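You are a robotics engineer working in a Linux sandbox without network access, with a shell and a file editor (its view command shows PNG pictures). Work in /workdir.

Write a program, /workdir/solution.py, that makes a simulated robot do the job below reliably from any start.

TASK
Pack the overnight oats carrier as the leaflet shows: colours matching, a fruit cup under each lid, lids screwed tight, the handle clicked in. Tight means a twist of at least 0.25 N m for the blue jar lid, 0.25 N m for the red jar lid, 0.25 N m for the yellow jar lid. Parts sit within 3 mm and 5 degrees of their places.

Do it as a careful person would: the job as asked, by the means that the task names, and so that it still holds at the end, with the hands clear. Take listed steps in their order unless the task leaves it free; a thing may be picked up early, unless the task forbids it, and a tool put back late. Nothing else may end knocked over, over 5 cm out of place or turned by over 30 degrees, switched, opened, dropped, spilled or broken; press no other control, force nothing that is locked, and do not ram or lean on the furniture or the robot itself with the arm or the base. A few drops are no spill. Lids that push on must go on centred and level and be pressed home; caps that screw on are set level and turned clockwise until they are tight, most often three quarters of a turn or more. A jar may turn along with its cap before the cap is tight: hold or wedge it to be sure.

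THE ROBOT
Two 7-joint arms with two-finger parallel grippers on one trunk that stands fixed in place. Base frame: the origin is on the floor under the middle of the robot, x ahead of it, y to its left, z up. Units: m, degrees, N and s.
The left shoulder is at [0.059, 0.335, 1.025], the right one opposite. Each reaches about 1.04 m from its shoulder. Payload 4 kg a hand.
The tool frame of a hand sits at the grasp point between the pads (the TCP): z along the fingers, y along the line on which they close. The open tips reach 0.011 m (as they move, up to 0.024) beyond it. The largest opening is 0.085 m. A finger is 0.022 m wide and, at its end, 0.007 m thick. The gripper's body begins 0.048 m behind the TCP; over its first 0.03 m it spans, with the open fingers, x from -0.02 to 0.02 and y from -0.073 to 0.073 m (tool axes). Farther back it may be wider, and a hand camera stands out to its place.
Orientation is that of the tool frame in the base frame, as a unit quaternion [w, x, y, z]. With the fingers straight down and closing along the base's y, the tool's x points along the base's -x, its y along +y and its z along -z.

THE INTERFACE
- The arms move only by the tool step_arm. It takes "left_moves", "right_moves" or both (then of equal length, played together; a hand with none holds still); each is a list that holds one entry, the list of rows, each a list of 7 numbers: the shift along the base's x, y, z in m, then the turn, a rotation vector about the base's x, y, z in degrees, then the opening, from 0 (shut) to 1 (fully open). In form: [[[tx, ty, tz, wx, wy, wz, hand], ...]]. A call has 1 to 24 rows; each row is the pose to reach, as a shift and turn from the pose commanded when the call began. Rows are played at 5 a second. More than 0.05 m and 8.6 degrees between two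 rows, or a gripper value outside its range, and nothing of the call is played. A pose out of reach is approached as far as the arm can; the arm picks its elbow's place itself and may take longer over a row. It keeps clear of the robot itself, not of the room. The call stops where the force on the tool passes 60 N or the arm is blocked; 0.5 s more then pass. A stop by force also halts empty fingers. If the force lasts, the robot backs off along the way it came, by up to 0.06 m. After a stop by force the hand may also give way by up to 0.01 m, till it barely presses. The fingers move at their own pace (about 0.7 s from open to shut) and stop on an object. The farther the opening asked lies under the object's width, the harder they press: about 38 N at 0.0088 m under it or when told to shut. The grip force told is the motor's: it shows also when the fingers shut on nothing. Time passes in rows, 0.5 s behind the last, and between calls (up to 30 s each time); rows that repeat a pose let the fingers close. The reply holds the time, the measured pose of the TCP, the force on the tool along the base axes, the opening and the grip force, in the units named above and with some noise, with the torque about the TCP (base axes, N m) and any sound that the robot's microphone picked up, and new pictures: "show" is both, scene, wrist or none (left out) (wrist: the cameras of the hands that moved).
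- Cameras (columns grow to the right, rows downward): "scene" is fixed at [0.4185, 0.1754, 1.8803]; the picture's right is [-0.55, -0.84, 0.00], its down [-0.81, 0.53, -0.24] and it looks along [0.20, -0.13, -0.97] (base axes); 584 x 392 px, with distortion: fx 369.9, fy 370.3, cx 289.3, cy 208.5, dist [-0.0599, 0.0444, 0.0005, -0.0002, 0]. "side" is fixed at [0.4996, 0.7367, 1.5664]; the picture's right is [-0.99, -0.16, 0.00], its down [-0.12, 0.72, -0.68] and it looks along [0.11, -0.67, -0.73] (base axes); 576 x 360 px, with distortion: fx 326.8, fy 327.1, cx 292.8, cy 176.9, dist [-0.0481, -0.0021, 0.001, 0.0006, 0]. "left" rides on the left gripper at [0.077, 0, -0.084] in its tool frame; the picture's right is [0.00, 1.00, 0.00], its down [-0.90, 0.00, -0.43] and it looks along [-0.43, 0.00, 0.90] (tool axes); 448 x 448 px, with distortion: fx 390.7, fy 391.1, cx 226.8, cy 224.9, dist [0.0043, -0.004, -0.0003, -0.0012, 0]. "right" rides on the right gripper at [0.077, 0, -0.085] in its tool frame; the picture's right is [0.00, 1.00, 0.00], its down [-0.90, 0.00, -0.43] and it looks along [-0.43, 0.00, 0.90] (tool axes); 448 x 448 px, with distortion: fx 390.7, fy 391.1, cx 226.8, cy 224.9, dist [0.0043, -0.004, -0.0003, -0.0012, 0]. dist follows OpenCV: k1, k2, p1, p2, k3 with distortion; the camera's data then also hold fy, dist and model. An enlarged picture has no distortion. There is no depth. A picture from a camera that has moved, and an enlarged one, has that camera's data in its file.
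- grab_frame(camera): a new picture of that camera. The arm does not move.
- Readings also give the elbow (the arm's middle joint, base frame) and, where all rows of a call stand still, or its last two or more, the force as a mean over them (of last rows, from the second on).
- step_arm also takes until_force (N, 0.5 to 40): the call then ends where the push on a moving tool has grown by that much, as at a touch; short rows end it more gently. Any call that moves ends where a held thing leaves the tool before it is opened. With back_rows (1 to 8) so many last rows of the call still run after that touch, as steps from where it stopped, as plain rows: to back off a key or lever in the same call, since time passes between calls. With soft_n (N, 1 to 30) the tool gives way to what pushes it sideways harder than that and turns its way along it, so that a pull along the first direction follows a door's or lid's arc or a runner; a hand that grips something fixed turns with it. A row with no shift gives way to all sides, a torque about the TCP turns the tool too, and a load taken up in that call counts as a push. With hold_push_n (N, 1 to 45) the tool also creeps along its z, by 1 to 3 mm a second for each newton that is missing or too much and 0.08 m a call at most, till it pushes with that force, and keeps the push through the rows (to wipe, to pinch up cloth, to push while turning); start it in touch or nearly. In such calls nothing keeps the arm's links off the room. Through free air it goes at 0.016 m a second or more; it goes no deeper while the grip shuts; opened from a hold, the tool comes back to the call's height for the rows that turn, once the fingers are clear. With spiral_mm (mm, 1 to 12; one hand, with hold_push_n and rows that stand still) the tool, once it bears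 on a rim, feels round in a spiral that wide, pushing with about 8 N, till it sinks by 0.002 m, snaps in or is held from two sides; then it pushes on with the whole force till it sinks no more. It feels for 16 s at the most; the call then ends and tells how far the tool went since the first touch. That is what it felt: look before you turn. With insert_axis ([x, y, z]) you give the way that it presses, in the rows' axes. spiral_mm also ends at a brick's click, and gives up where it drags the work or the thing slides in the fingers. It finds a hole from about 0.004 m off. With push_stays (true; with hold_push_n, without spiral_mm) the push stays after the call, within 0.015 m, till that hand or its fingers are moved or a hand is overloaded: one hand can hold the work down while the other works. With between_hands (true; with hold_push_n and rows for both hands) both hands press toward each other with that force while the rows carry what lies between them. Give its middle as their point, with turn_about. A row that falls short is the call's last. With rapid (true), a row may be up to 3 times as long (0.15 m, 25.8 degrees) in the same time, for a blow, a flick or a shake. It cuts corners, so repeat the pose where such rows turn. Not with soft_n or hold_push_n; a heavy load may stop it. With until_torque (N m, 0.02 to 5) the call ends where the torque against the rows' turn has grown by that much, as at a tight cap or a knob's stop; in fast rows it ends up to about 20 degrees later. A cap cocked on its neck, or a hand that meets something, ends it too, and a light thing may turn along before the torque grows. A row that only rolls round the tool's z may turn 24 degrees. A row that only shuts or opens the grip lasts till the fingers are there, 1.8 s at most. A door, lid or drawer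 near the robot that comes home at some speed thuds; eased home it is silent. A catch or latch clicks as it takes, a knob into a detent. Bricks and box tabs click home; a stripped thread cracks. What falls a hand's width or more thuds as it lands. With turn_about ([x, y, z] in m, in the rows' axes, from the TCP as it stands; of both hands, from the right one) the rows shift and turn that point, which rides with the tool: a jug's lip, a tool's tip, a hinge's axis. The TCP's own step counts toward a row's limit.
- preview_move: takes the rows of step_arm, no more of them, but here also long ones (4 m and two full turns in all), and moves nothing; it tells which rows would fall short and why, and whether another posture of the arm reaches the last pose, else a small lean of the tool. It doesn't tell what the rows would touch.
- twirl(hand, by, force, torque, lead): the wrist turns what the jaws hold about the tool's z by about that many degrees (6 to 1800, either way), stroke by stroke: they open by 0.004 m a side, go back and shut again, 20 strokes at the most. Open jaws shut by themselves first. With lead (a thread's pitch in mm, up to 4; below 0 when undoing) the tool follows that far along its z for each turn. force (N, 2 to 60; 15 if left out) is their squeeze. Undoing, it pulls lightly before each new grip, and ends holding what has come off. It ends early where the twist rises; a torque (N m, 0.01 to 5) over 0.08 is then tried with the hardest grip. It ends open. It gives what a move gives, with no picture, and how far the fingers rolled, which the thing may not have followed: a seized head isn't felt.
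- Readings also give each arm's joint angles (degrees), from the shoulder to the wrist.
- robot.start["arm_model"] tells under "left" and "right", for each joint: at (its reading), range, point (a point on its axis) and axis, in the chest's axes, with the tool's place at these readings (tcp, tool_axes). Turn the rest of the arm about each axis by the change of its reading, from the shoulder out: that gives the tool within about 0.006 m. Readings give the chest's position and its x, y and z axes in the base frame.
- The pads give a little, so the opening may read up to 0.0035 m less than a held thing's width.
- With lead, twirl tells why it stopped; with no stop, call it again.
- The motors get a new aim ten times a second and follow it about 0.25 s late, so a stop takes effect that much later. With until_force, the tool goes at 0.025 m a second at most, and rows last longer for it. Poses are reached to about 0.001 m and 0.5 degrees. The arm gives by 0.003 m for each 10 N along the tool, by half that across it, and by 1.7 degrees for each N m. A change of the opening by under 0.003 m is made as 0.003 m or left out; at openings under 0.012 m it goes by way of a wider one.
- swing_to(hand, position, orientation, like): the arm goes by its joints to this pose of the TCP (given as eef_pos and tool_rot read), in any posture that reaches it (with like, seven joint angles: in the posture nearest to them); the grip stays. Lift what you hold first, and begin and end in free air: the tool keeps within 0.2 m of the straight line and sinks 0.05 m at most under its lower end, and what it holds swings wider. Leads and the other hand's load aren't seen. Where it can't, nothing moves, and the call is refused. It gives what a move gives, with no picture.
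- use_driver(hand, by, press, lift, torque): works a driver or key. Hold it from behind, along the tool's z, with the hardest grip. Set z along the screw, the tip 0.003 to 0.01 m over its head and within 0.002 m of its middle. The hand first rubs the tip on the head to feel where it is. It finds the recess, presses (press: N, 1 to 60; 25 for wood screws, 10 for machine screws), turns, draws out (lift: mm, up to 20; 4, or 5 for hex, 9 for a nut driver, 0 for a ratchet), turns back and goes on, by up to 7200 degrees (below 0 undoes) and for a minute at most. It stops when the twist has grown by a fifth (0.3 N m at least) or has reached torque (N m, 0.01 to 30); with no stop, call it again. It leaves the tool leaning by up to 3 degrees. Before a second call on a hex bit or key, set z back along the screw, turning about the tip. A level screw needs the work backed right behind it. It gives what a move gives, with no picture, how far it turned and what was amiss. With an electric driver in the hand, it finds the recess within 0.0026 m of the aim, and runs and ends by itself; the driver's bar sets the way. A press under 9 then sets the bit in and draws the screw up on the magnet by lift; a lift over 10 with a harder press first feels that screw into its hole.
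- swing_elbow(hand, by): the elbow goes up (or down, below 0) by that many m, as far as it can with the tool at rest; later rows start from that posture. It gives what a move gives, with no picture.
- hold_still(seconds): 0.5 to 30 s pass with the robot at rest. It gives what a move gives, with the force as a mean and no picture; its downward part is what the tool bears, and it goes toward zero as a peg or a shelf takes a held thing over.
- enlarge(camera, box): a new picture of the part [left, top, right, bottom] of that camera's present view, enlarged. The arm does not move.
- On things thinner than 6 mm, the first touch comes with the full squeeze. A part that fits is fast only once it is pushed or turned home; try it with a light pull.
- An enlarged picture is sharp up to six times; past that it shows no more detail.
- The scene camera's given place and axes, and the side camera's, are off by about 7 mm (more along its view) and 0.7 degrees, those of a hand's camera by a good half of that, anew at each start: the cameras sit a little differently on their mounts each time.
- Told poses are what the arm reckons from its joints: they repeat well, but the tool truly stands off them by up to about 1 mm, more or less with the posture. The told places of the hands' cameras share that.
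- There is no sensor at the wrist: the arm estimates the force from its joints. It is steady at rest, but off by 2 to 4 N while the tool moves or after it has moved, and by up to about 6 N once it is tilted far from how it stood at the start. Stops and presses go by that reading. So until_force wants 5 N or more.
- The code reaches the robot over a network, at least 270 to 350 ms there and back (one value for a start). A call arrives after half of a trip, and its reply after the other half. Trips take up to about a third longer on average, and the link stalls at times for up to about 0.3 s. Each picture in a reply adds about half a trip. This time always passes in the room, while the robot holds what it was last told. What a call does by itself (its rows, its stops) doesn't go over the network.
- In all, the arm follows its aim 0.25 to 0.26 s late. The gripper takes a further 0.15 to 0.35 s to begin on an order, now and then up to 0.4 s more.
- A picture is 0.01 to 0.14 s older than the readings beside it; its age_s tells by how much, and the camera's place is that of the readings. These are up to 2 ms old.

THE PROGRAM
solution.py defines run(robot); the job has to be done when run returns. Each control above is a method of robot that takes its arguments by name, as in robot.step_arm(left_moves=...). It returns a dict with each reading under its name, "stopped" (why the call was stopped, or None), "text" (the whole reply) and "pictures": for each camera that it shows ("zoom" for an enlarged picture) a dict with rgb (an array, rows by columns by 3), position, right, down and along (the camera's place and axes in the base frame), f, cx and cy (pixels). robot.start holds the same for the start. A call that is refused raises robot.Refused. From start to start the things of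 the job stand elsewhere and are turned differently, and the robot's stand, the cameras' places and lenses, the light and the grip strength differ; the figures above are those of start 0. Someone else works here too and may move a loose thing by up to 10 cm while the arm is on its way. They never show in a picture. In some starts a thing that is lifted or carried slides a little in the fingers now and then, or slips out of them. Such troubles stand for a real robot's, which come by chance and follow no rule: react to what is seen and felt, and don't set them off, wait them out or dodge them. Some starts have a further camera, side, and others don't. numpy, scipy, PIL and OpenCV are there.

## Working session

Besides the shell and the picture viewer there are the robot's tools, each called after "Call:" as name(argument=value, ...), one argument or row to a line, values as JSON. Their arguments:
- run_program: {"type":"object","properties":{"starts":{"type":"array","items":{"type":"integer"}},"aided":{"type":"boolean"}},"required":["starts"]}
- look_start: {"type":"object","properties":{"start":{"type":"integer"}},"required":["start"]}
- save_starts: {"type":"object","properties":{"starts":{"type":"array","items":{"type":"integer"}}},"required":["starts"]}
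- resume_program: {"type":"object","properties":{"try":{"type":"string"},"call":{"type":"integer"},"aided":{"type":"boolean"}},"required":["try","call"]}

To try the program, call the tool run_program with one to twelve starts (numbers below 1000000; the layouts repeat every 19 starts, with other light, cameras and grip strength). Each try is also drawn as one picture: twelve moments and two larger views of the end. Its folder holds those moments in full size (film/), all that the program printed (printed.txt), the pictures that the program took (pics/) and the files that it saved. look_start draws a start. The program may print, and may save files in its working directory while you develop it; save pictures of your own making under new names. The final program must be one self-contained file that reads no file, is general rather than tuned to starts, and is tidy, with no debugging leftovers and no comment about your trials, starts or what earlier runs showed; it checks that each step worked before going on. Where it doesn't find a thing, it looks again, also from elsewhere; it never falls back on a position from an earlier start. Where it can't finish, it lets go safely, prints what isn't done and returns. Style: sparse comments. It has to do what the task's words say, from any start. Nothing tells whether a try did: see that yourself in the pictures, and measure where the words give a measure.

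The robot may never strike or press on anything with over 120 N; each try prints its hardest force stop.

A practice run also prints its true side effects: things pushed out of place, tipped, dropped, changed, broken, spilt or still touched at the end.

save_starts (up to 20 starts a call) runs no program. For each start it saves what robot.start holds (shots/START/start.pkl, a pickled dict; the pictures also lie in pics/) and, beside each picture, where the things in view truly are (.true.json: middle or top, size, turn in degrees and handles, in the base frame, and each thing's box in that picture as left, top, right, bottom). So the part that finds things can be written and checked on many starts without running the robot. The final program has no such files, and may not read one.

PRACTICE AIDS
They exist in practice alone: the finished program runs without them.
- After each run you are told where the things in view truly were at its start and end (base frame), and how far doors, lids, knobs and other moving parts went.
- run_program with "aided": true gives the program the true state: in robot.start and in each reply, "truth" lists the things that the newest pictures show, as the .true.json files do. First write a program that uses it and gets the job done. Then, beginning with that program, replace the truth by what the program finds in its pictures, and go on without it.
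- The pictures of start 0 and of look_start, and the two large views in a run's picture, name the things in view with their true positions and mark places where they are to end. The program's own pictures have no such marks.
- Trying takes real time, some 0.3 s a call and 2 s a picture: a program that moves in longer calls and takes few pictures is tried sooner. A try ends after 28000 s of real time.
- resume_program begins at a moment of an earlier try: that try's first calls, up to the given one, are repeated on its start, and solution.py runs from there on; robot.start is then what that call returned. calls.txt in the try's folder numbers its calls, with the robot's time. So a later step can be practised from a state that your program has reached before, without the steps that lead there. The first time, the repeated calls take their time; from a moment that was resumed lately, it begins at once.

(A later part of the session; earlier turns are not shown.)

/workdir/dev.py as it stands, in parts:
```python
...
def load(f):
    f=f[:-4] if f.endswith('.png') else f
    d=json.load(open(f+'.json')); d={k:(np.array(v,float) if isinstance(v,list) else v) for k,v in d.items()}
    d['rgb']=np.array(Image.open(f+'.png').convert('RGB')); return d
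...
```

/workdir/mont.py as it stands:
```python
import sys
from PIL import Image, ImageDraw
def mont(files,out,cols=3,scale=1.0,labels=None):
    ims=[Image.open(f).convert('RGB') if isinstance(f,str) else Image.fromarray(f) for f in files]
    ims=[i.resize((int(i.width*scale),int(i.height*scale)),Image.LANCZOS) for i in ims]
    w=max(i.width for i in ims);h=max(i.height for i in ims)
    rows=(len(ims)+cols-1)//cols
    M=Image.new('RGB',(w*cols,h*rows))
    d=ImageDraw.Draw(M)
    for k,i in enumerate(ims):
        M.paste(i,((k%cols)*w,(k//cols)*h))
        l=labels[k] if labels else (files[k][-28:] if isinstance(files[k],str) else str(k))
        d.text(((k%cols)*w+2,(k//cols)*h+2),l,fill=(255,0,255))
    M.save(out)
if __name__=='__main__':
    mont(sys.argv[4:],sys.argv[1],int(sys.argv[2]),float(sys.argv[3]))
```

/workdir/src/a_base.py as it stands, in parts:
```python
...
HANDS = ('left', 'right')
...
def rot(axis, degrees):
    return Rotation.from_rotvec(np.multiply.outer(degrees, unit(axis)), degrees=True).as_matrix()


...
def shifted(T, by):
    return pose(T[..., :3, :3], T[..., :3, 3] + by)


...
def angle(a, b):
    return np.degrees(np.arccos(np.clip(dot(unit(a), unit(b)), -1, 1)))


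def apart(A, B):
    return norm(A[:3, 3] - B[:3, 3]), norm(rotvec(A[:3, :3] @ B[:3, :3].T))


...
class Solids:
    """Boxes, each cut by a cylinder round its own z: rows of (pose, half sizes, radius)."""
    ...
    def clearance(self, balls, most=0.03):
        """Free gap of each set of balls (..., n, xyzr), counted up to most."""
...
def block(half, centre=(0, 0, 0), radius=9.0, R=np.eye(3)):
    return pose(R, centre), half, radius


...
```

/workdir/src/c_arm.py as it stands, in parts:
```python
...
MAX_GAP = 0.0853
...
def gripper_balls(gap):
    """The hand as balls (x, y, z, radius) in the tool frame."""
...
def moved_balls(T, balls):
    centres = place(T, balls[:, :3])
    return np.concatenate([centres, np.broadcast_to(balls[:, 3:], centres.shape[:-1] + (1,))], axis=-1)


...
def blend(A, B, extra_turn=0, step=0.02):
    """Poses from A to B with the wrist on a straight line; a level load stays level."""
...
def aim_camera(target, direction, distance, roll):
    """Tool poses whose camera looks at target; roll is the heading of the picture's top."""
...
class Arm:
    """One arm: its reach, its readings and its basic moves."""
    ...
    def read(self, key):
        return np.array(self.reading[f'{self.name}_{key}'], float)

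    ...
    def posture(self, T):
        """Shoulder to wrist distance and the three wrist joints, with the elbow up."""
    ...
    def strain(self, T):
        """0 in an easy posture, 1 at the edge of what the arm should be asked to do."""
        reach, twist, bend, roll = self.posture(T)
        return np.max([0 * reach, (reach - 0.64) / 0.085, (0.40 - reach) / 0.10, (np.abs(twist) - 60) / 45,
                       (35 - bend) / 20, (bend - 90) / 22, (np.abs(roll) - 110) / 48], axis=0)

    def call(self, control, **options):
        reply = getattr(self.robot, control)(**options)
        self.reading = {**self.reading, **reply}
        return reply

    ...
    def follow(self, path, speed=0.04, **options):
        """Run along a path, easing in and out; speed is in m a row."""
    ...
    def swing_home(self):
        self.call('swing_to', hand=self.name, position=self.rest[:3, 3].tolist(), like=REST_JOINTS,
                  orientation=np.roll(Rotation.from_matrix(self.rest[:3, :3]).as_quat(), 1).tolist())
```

```bash
cd /workdir; ls runs runs/007_start10; cat runs/007_start10/out.txt | cut -c1-200; tail -n1 runs/007*/out.txt; grep none runs/007*/out.txt
```

```text
runs:
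001_start0
004_start0
005_start0
006_start0
006_start10
006_start15
007_start0
007_start10
007_start15
007_start2

runs/007_start10:
calls.txt
film
film.png
log.pkl
out.txt
pics
printed.txt
solution.py
[-17.2   6.3   3.3  98.2  -0.3  75.6  20.6] 9.7
[-18.2   6.3   2.   98.2   0.   75.4  20.4] 16.8
left None [0.0011 0.3741] [ 0.55 16.11 46.64 36.81] [ 23.7  28.4  -5.9  83.3  19.7  47.2 -39.2] 17.6 20.8
left None [0.0011 0.7769] [   0.62  -50.27   79.81 -119.29] [-36.9  71.6 -71.2  64.9  14.4  66.5  81.9] 21.6 24.8
left None [0.0007 0.42  ] [  0.59  15.79  60.63 115.08] [  38.1   36.6   19.8   75.4    1.7   59.  -105.5] 29.2 32.4
none [[0.66, 0.1, 0.77], 25, np.float64(20.0), 0.3, [np.float64(-30.0), np.float64(-60.0)]]
left None [0.0007 0.3762] [  0.6   18.16  63.78 -31.58] [ 7.1 30.5 -9.2 71.9 23.6 65.6 28.2] 35.0 37.5
left None [0.0013 0.4571] [ 0.56 -0.68 51.76 -1.54] [-4.  20.4 -4.2 82.5  2.1 51.3 -0.6] 39.5 41.3
left None [0.0014 0.5936] [  0.6  -12.31  57.89 -29.27] [-28.7  27.2  -5.7  72.4  -9.4  57.5  28. ] 42.4 43.7
left None [0.0009 0.355 ] [ 0.63 -4.18 76.01 69.8 ] [-10.8  33.6  17.4  61.3 -14.7  77.7 -63.4] 46.9 47.6
left None [0.0005 0.4132] [  0.49   0.    75.5  -19.98] [-18.1   6.2   2.1  98.3   0.1  75.3  20.3] 50.8 51.5
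right None [0.0009 0.3367] [  0.63 -10.48  54.22 -24.4 ] [ 34.4  41.  -11.3  61.4  19.8  55.5 -29.6] 56.4 56.2
right None [0.0023 0.4858] [  0.61  56.83  66.   109.92] [-17.8  69.8 -68.1  66.5  14.8  50.9  69.2] 60.5 60.5
right None [0.001  0.4009] [   0.7   -15.93   82.18 -125.49] [  48.8   55.4   20.7   37.5   -1.6   82.2 -118.5] 67.0 68.1
right None [0.0011 0.582 ] [  0.51 -67.14  33.5  -71.03] [ 66.3  38.   18.   93.3  50.4  25.9 -58.9] 71.2 72.8
right None [0.001  0.4259] [  0.66 -20.63  78.77  15.84] [ 23.1  43.2 -21.   51.1  35.2  82.5   9.2] 74.2 75.7
right None [0.0006 0.3942] [  0.59 -11.45  56.8  -27.01] [ 13.5  26.8 -15.4  73.7  21.2  58.5 -33.9] 76.9 78.7
right None [0.0008 0.2244] [ 0.56  0.71 51.76  1.6 ] [-14.   21.8 -18.9  81.8  10.1  52.2  -6.6] 79.9 81.2
right None [0.0006 0.2733] [  0.61   0.32  72.   -91.95] [  1.7  28.7  -0.2  68.8  -0.5  72.4 -91.6] 83.7 85.1
right None [0.0009 0.3438] [ 0.49  0.   75.5  19.98] [-28.8   6.8  -9.7  97.9   1.   75.3  19.1] 87.9 89.7
==> runs/007_start0/out.txt <==
right None [2.000e-04 2.807e-01] [ 0.49  0.   75.5  19.98] [-36.7   7.4 -18.7  97.5   2.3  75.6  17.7] 87.0 91.3

==> runs/007_start10/out.txt <==
right None [0.0009 0.3438] [ 0.49  0.   75.5  19.98] [-28.8   6.8  -9.7  97.9   1.   75.3  19.1] 87.9 89.7

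==> runs/007_start15/out.txt <==
right None [0.0009 0.1146] [ 0.49  0.   75.5  19.98] [-41.8   7.6 -24.6  97.4   3.3  75.7  16.5] 95.3 96.8

==> runs/007_start2/out.txt <==
right None [0.0007 0.1985] [ 0.49  0.   75.5  19.98] [-39.1   7.2 -21.3  97.6   2.6  75.5  17.4] 88.5 90.9
runs/007_start10/out.txt:none [[0.66, 0.1, 0.77], 25, np.float64(20.0), 0.3, [np.float64(-30.0), np.float64(-60.0)]]
```

```bash
cd /workdir; python3 - <<'E'
from dev import *
ims=[];L=[]
for s,idx in ((0,[1,2,4,5,7,12]),(10,[3,4,5,6,11,12]),(15,[4,5,7,12,13,15]),(2,[3,4,6,7,12,14])):
    log=pickle.load(open(f'runs/007_start{s}/log.pkl','rb'))['log']
    for i in idx: ims.append(log[i]['pic']['rgb']); L.append(f"{s}:{i} {log[i]['hand']}")
print({k:v for k,v in log[0]['pic'].items() if k!='rgb'}, ims[0].shape)
mont(ims,'v/a.png',6,.72,L)
E
```

```text
{'position': array([6.6040e-01, 1.0000e-03, 1.1103e+00]), 'right': array([ 0.0077, -1.    , -0.0014]), 'down': array([-1.    , -0.0077, -0.003 ]), 'along': array([ 0.003 ,  0.0014, -1.    ]), 'f': 390.9, 'cx': 226.1, 'cy': 224.6, 'age_s': 0.095} (448, 448, 3)
```

View /workdir/v/a.png

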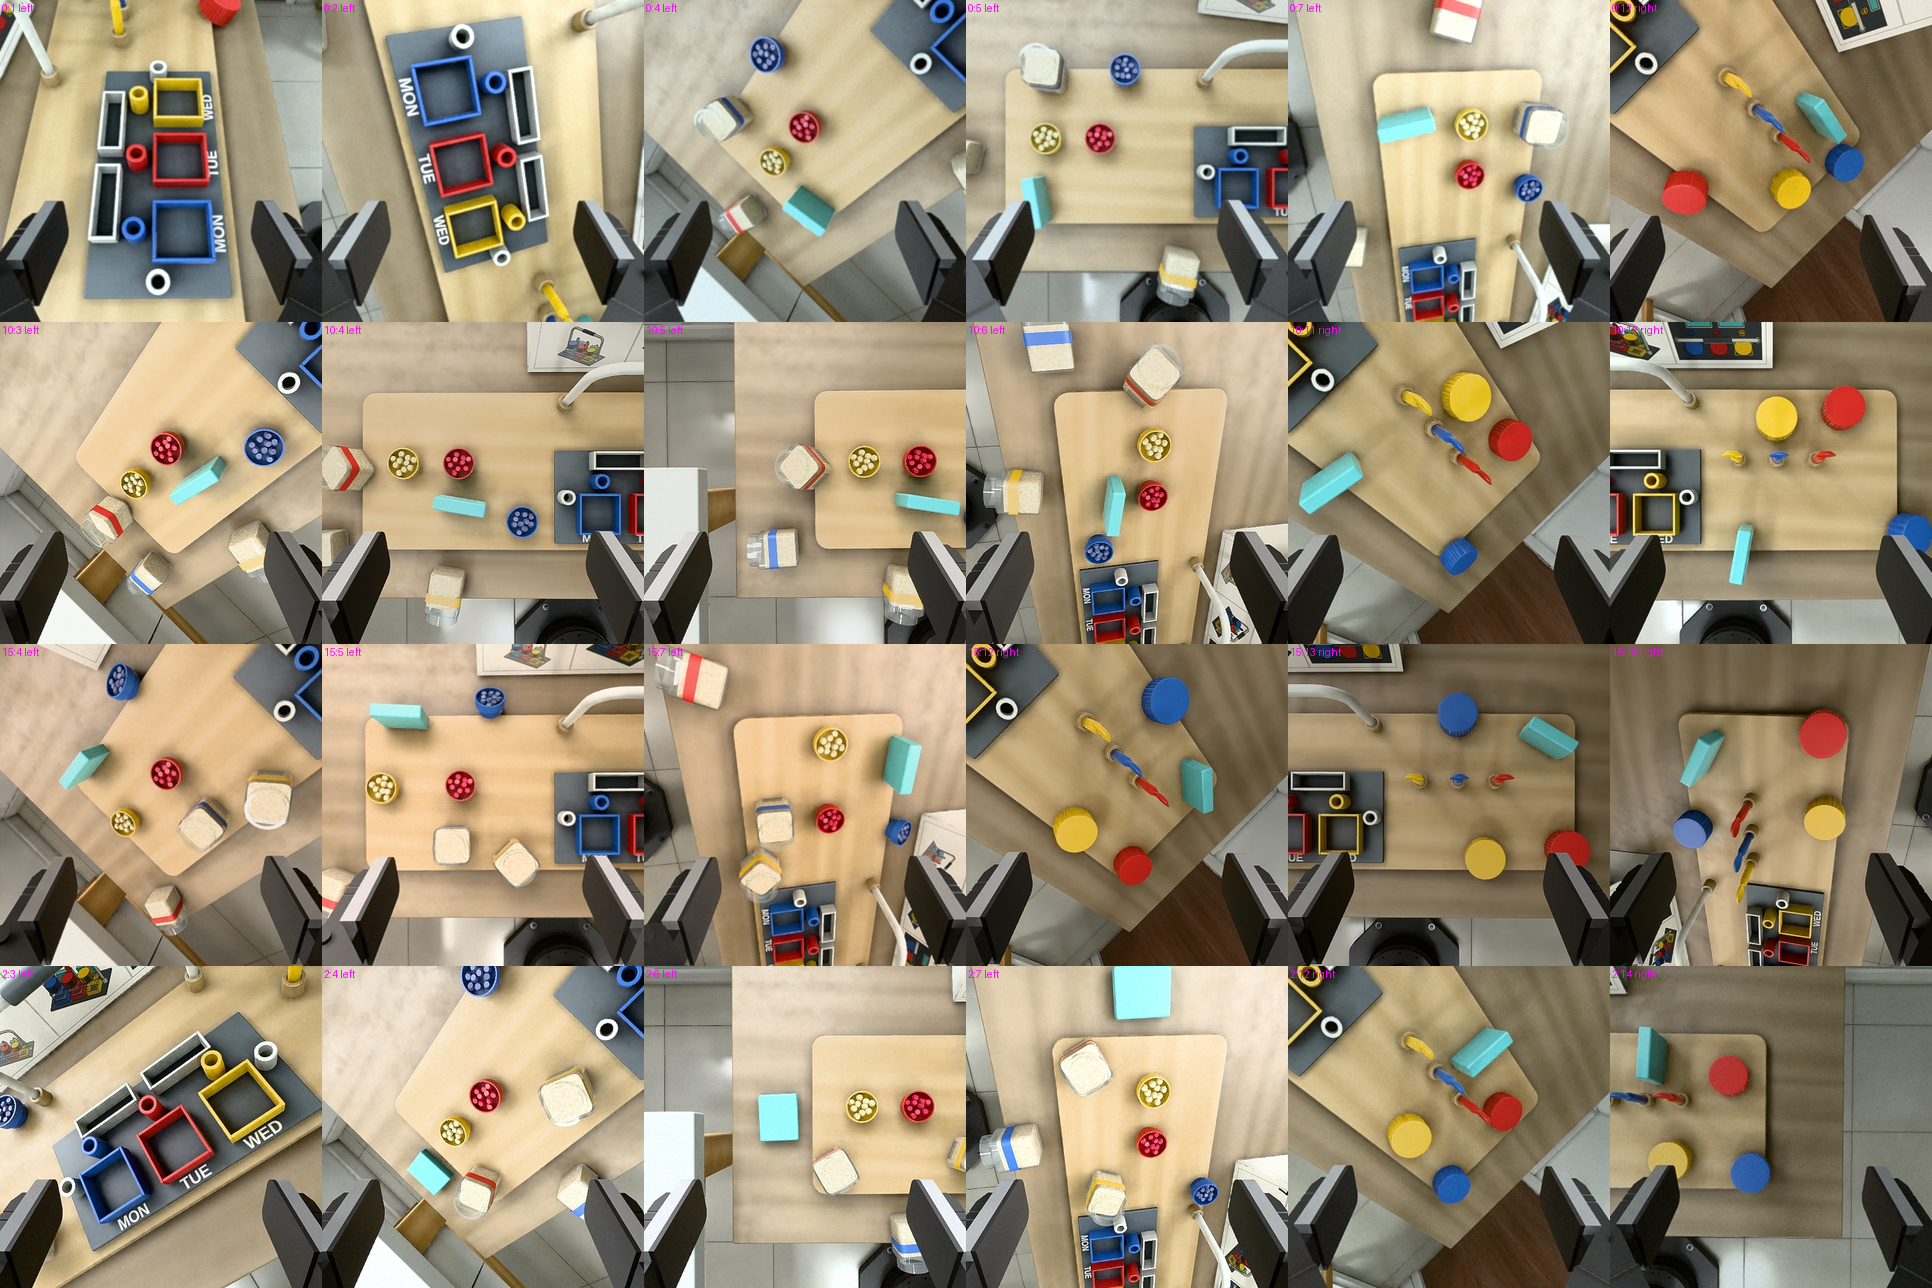

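```bash
cd /workdir; cat src/a_base.py src/c_arm.py > solution.py; cat >> solution.py <<'E'
import time,pickle,sys
def run(robot):
    sys.stdout=open('out.txt','w',buffering=1)
    t0=time.time(); log=[]; rng=np.random.default_rng(1)
    A={h:Arm(robot,h) for h in HANDS}
    tr=robot.start['truth']
    y0=[t for t in tr if t['name']=='carry handle'][0]['centre'][1]
    S=Solids([block((.6,1,.045),(1.05,0,.77)),block((.03,.15,.1),(.8,y0,.81)),block((.03,.1,.06),(.715,y0-.25,.81)),block((.2,.3,.2),(1.1,y0,.85)),block((.5,.3,.2),(.25,y0+.9,.72))])
    B=gripper_balls(MAX_GAP)
    def go(a,T):
        for up in (0,.05,.1):
          for ex in (0,360,-360):
            p=np.concatenate([blend(a.pose,shifted(a.pose,up*Z-up*X/2)),blend(shifted(a.pose,up*Z-up*X/2),shifted(T,up*Z-up*X/2),ex),blend(shifted(T,up*Z-up*X/2),T)])
            if a.strain(p).max()<1.15 and S.clearance(moved_balls(p,B)).min()>.005:
                s=a.follow(p[1:]); print(a.name,s,np.round(apart(a.pose,T),4),np.round(a.posture(T),2),a.read('joint angles'),round(time.time()-t0,1),a.reading['time'])
                return True
        print('no path'); return False
    def shot(a,tag,box=[0,0,448,448]):
        r=a.call('enlarge',camera=a.name,box=box)
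        log.append(dict(tag=tag,hand=a.name,pic=r['pictures']['zoom'],tool=a.pose,gap=a.gap,truth=r.get('truth')))
    def best(a,target,tilt,az,dist):
        out=[]
        for da in (0,20,-20,40,-40,60,-60,90,-90):
            rolls=np.arange(-180,180,15.)
            T=aim_camera(np.array(target),rot(Z,az+da)@rot(Y,-tilt)@-Z,dist,rolls); s=a.strain(T)
            s=s+(S.clearance(moved_balls(T,B))<.012)*9+.004*angle(T[:,:3,2],-Z)
            i=np.argmin(s)
            if s[i]<1: return T[i]
    for a in A.values(): a.swing_home()
    for a in A.values():
        for t in tr:
            c=t['centre']; n=t['name']
            if 'carrier' in n or n in('red picnic spoon','yellow picnic spoon'): continue
            if (c[1]>y0)!=(a.side>0): continue
            views=[(10,0),(45,90),(45,-90)] if 'oats' in n or 'spoon' in n or 'handle' in n else [(35,90),(25,-60)]
            if 'spoon' in n or 'handle' in n: views.append((50,0))
            for tilt,az in views:
                T=best(a,c,tilt,az,.36 if 'handle' in n else .25)
                if T is None: print('none',n,tilt,az); continue
                w=200 if 'handle' in n else 90
                if go(a,T): shot(a,n,[224-w,224-w,224+w,224+w])
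        go(a,a.rest)
    pickle.dump(dict(log=log,truth=robot.start['truth']),open('log.pkl','wb'))
E
```

```text
(no output)
```

Call:
run_program(
  starts=[0,10,15],
  aided=true,
)

```text
start 0: the program ran to its end; ended at 223 s after 86 calls; force stops 0; side effects: none; picture: runs/008_start0/film.png
truly, at the start (base frame, m): blue oats jar middle [0.807, 0.309, 0.789], turned 173.0 degrees; blueberry cup middle [0.811, 0.194, 0.767], turned -117.0 degrees; blue picnic spoon middle [0.715, -0.3, 0.806], turned -90.0 degrees; red oats jar middle [0.69, 0.454, 0.765], turned -105.0 degrees; raspberry cup middle [0.71, 0.23, 0.767], turned -90.0 degrees; red picnic spoon middle [0.715, -0.355, 0.806], turned -90.0 degrees; yellow oats jar middle [0.506, 0.115, 0.765], turned -170.0 degrees; banana cup middle [0.71, 0.31, 0.767], turned -90.0 degrees; yellow picnic spoon middle [0.715, -0.245, 0.806], turned -90.0 degrees; ice pack middle [0.773, -0.372, 0.783], turned -93.0 degrees; ice pack middle [0.619, 0.32, 0.783], turned 10.0 degrees; blue jar lid middle [0.763, -0.477, 0.768], turned -92.0 degrees; red jar lid middle [0.568, -0.317, 0.764], turned 73.0 degrees; yellow jar lid middle [0.671, -0.436, 0.768], turned 120.0 degrees; carry handle middle [0.8, -0.05, 0.826], turned -90.0 degrees; jar carrier middle [0.661, -0.05, 0.771], turned -90.0 degrees
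truly, at the end (base frame, m): blue oats jar middle [0.807, 0.309, 0.789], turned 173.0 degrees; blueberry cup middle [0.811, 0.194, 0.767], turned -117.0 degrees; blue picnic spoon middle [0.715, -0.3, 0.806], turned -90.0 degrees; red oats jar middle [0.69, 0.454, 0.765], turned -105.0 degrees; raspberry cup middle [0.71, 0.23, 0.767], turned -90.0 degrees; red picnic spoon middle [0.715, -0.355, 0.806], turned -90.0 degrees; yellow oats jar middle [0.506, 0.115, 0.765], turned -170.0 degrees; banana cup middle [0.71, 0.31, 0.767], turned -90.0 degrees; yellow picnic spoon middle [0.715, -0.245, 0.806], turned -90.0 degrees; ice pack middle [0.773, -0.372, 0.783], turned -93.0 degrees; ice pack middle [0.619, 0.32, 0.783], turned 10.0 degrees; blue jar lid middle [0.763, -0.477, 0.768], turned -92.0 degrees; red jar lid middle [0.568, -0.317, 0.764], turned 73.0 degrees; yellow jar lid middle [0.671, -0.436, 0.768], turned 120.0 degrees; carry handle middle [0.8, -0.05, 0.826], turned -90.0 degrees

start 10: the program ran to its end; ended at 231 s after 90 calls; force stops 0; side effects: none; picture: runs/008_start10/film.png
truly, at the start (base frame, m): blue oats jar middle [0.585, 0.591, 0.765], turned 93.0 degrees; blueberry cup middle [0.626, 0.289, 0.767], turned 146.0 degrees; blue picnic spoon middle [0.715, -0.15, 0.806], turned -90.0 degrees; red oats jar middle [0.702, 0.548, 0.784], turned -45.0 degrees; raspberry cup middle [0.71, 0.38, 0.767], turned -90.0 degrees; red picnic spoon middle [0.715, -0.205, 0.806], turned -90.0 degrees; yellow oats jar middle [0.516, 0.401, 0.765], turned -99.0 degrees; banana cup middle [0.71, 0.46, 0.767], turned -90.0 degrees; yellow picnic spoon middle [0.715, -0.095, 0.806], turned -90.0 degrees; ice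 pack middle [0.585, -0.101, 0.783], turned 170.0 degrees; ice pack middle [0.65, 0.376, 0.783], turned 81.0 degrees; blue jar lid middle [0.606, -0.343, 0.764], turned 166.0 degrees; red jar lid middle [0.787, -0.244, 0.768], turned 91.0 degrees; yellow jar lid middle [0.772, -0.149, 0.768], turned -13.0 degrees; carry handle middle [0.8, 0.1, 0.826], turned -90.0 degrees; jar carrier middle [0.661, 0.1, 0.771], turned -90.0 degrees
truly, at the end (base frame, m): blue oats jar middle [0.585, 0.591, 0.765], turned 93.0 degrees; blueberry cup middle [0.626, 0.289, 0.767], turned 146.0 degrees; blue picnic spoon middle [0.715, -0.15, 0.806], turned -90.0 degrees; red oats jar middle [0.702, 0.548, 0.784], turned -45.0 degrees; raspberry cup middle [0.71, 0.38, 0.767], turned -90.0 degrees; red picnic spoon middle [0.715, -0.205, 0.806], turned -90.0 degrees; yellow oats jar middle [0.516, 0.401, 0.765], turned -99.0 degrees; banana cup middle [0.71, 0.46, 0.767], turned -90.0 degrees; yellow picnic spoon middle [0.715, -0.095, 0.806], turned -90.0 degrees; ice pack middle [0.585, -0.101, 0.783], turned 170.0 degrees; ice pack middle [0.65, 0.376, 0.783], turned 81.0 degrees; blue jar lid middle [0.606, -0.343, 0.764], turned 166.0 degrees; red jar lid middle [0.787, -0.244, 0.768], turned 91.0 degrees; yellow jar lid middle [0.772, -0.149, 0.768], turned -13.0 degrees; carry handle middle [0.8, 0.1, 0.826], turned -90.0 degrees
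truly, parts that move: cutlery drawer slides from 0 (shut) to 340 (open) mm: 0 at the start, 0 to 0 on the way, 0 at the end

start 15: the program ran to its end; ended at 231 s after 88 calls; force stops 0; side effects: none; picture: runs/008_start15/film.png
truly, at the start (base frame, m): blue oats jar middle [0.625, 0.34, 0.789], turned -90.0 degrees; blueberry cup middle [0.835, 0.286, 0.76], turned 152.0 degrees; blue picnic spoon middle [0.715, -0.2, 0.806], turned -90.0 degrees; red oats jar middle [0.545, 0.528, 0.765], turned 70.0 degrees; raspberry cup middle [0.71, 0.33, 0.767], turned -90.0 degrees; red picnic spoon middle [0.715, -0.255, 0.806], turned -90.0 degrees; yellow oats jar middle [0.599, 0.251, 0.789], turned 43.0 degrees; banana cup middle [0.707, 0.446, 0.767], turned -174.0 degrees; yellow picnic spoon middle [0.715, -0.145, 0.806], turned -90.0 degrees; ice pack middle [0.774, -0.326, 0.783], turned 59.0 degrees; ice pack middle [0.809, 0.414, 0.783], turned -93.0 degrees; blue jar lid middle [0.812, -0.199, 0.768], turned 48.0 degrees; red jar lid middle [0.614, -0.361, 0.768], turned -56.0 degrees; yellow jar lid middle [0.602, -0.24, 0.768], turned 76.0 degrees; carry handle middle [0.8, 0.05, 0.826], turned -90.0 degrees; jar carrier middle [0.661, 0.05, 0.771], turned -90.0 degrees
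truly, at the end (base frame, m): blue oats jar middle [0.625, 0.34, 0.789], turned -90.0 degrees; blueberry cup middle [0.835, 0.286, 0.76], turned 152.0 degrees; blue picnic spoon middle [0.715, -0.2, 0.806], turned -90.0 degrees; red oats jar middle [0.545, 0.528, 0.765], turned 70.0 degrees; raspberry cup middle [0.71, 0.33, 0.767], turned -90.0 degrees; red picnic spoon middle [0.715, -0.255, 0.806], turned -90.0 degrees; yellow oats jar middle [0.599, 0.251, 0.789], turned 43.0 degrees; banana cup middle [0.707, 0.446, 0.767], turned -174.0 degrees; yellow picnic spoon middle [0.715, -0.145, 0.806], turned -90.0 degrees; ice pack middle [0.774, -0.326, 0.783], turned 59.0 degrees; ice pack middle [0.809, 0.414, 0.783], turned -93.0 degrees; blue jar lid middle [0.812, -0.199, 0.768], turned 48.0 degrees; red jar lid middle [0.614, -0.361, 0.768], turned -56.0 degrees; yellow jar lid middle [0.602, -0.24, 0.768], turned 76.0 degrees; carry handle middle [0.8, 0.05, 0.826], turned -90.0 degrees
truly, parts that move: cutlery drawer slides from 0 (shut) to 340 (open) mm: 0 at the start, 0 to 0 on the way, 0 at the end
```

```bash
cd /workdir; grep -v ' None ' runs/008*/out.txt | cut -c1-200; python3 - <<'E'
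from dev import *
ims=[];L=[]
for s in (0,10,15):
    log=pickle.load(open(f'runs/008_start{s}/log.pkl','rb'))['log']
    for i,l in enumerate(log):
        if 'oats' in l['tag']: ims.append(l['pic']['rgb']); L.append(f"{s}:{i} {l['tag']}")
mont(ims[:24],'v/a.png',6,.72,L)
E
```

```text
(no output)
```

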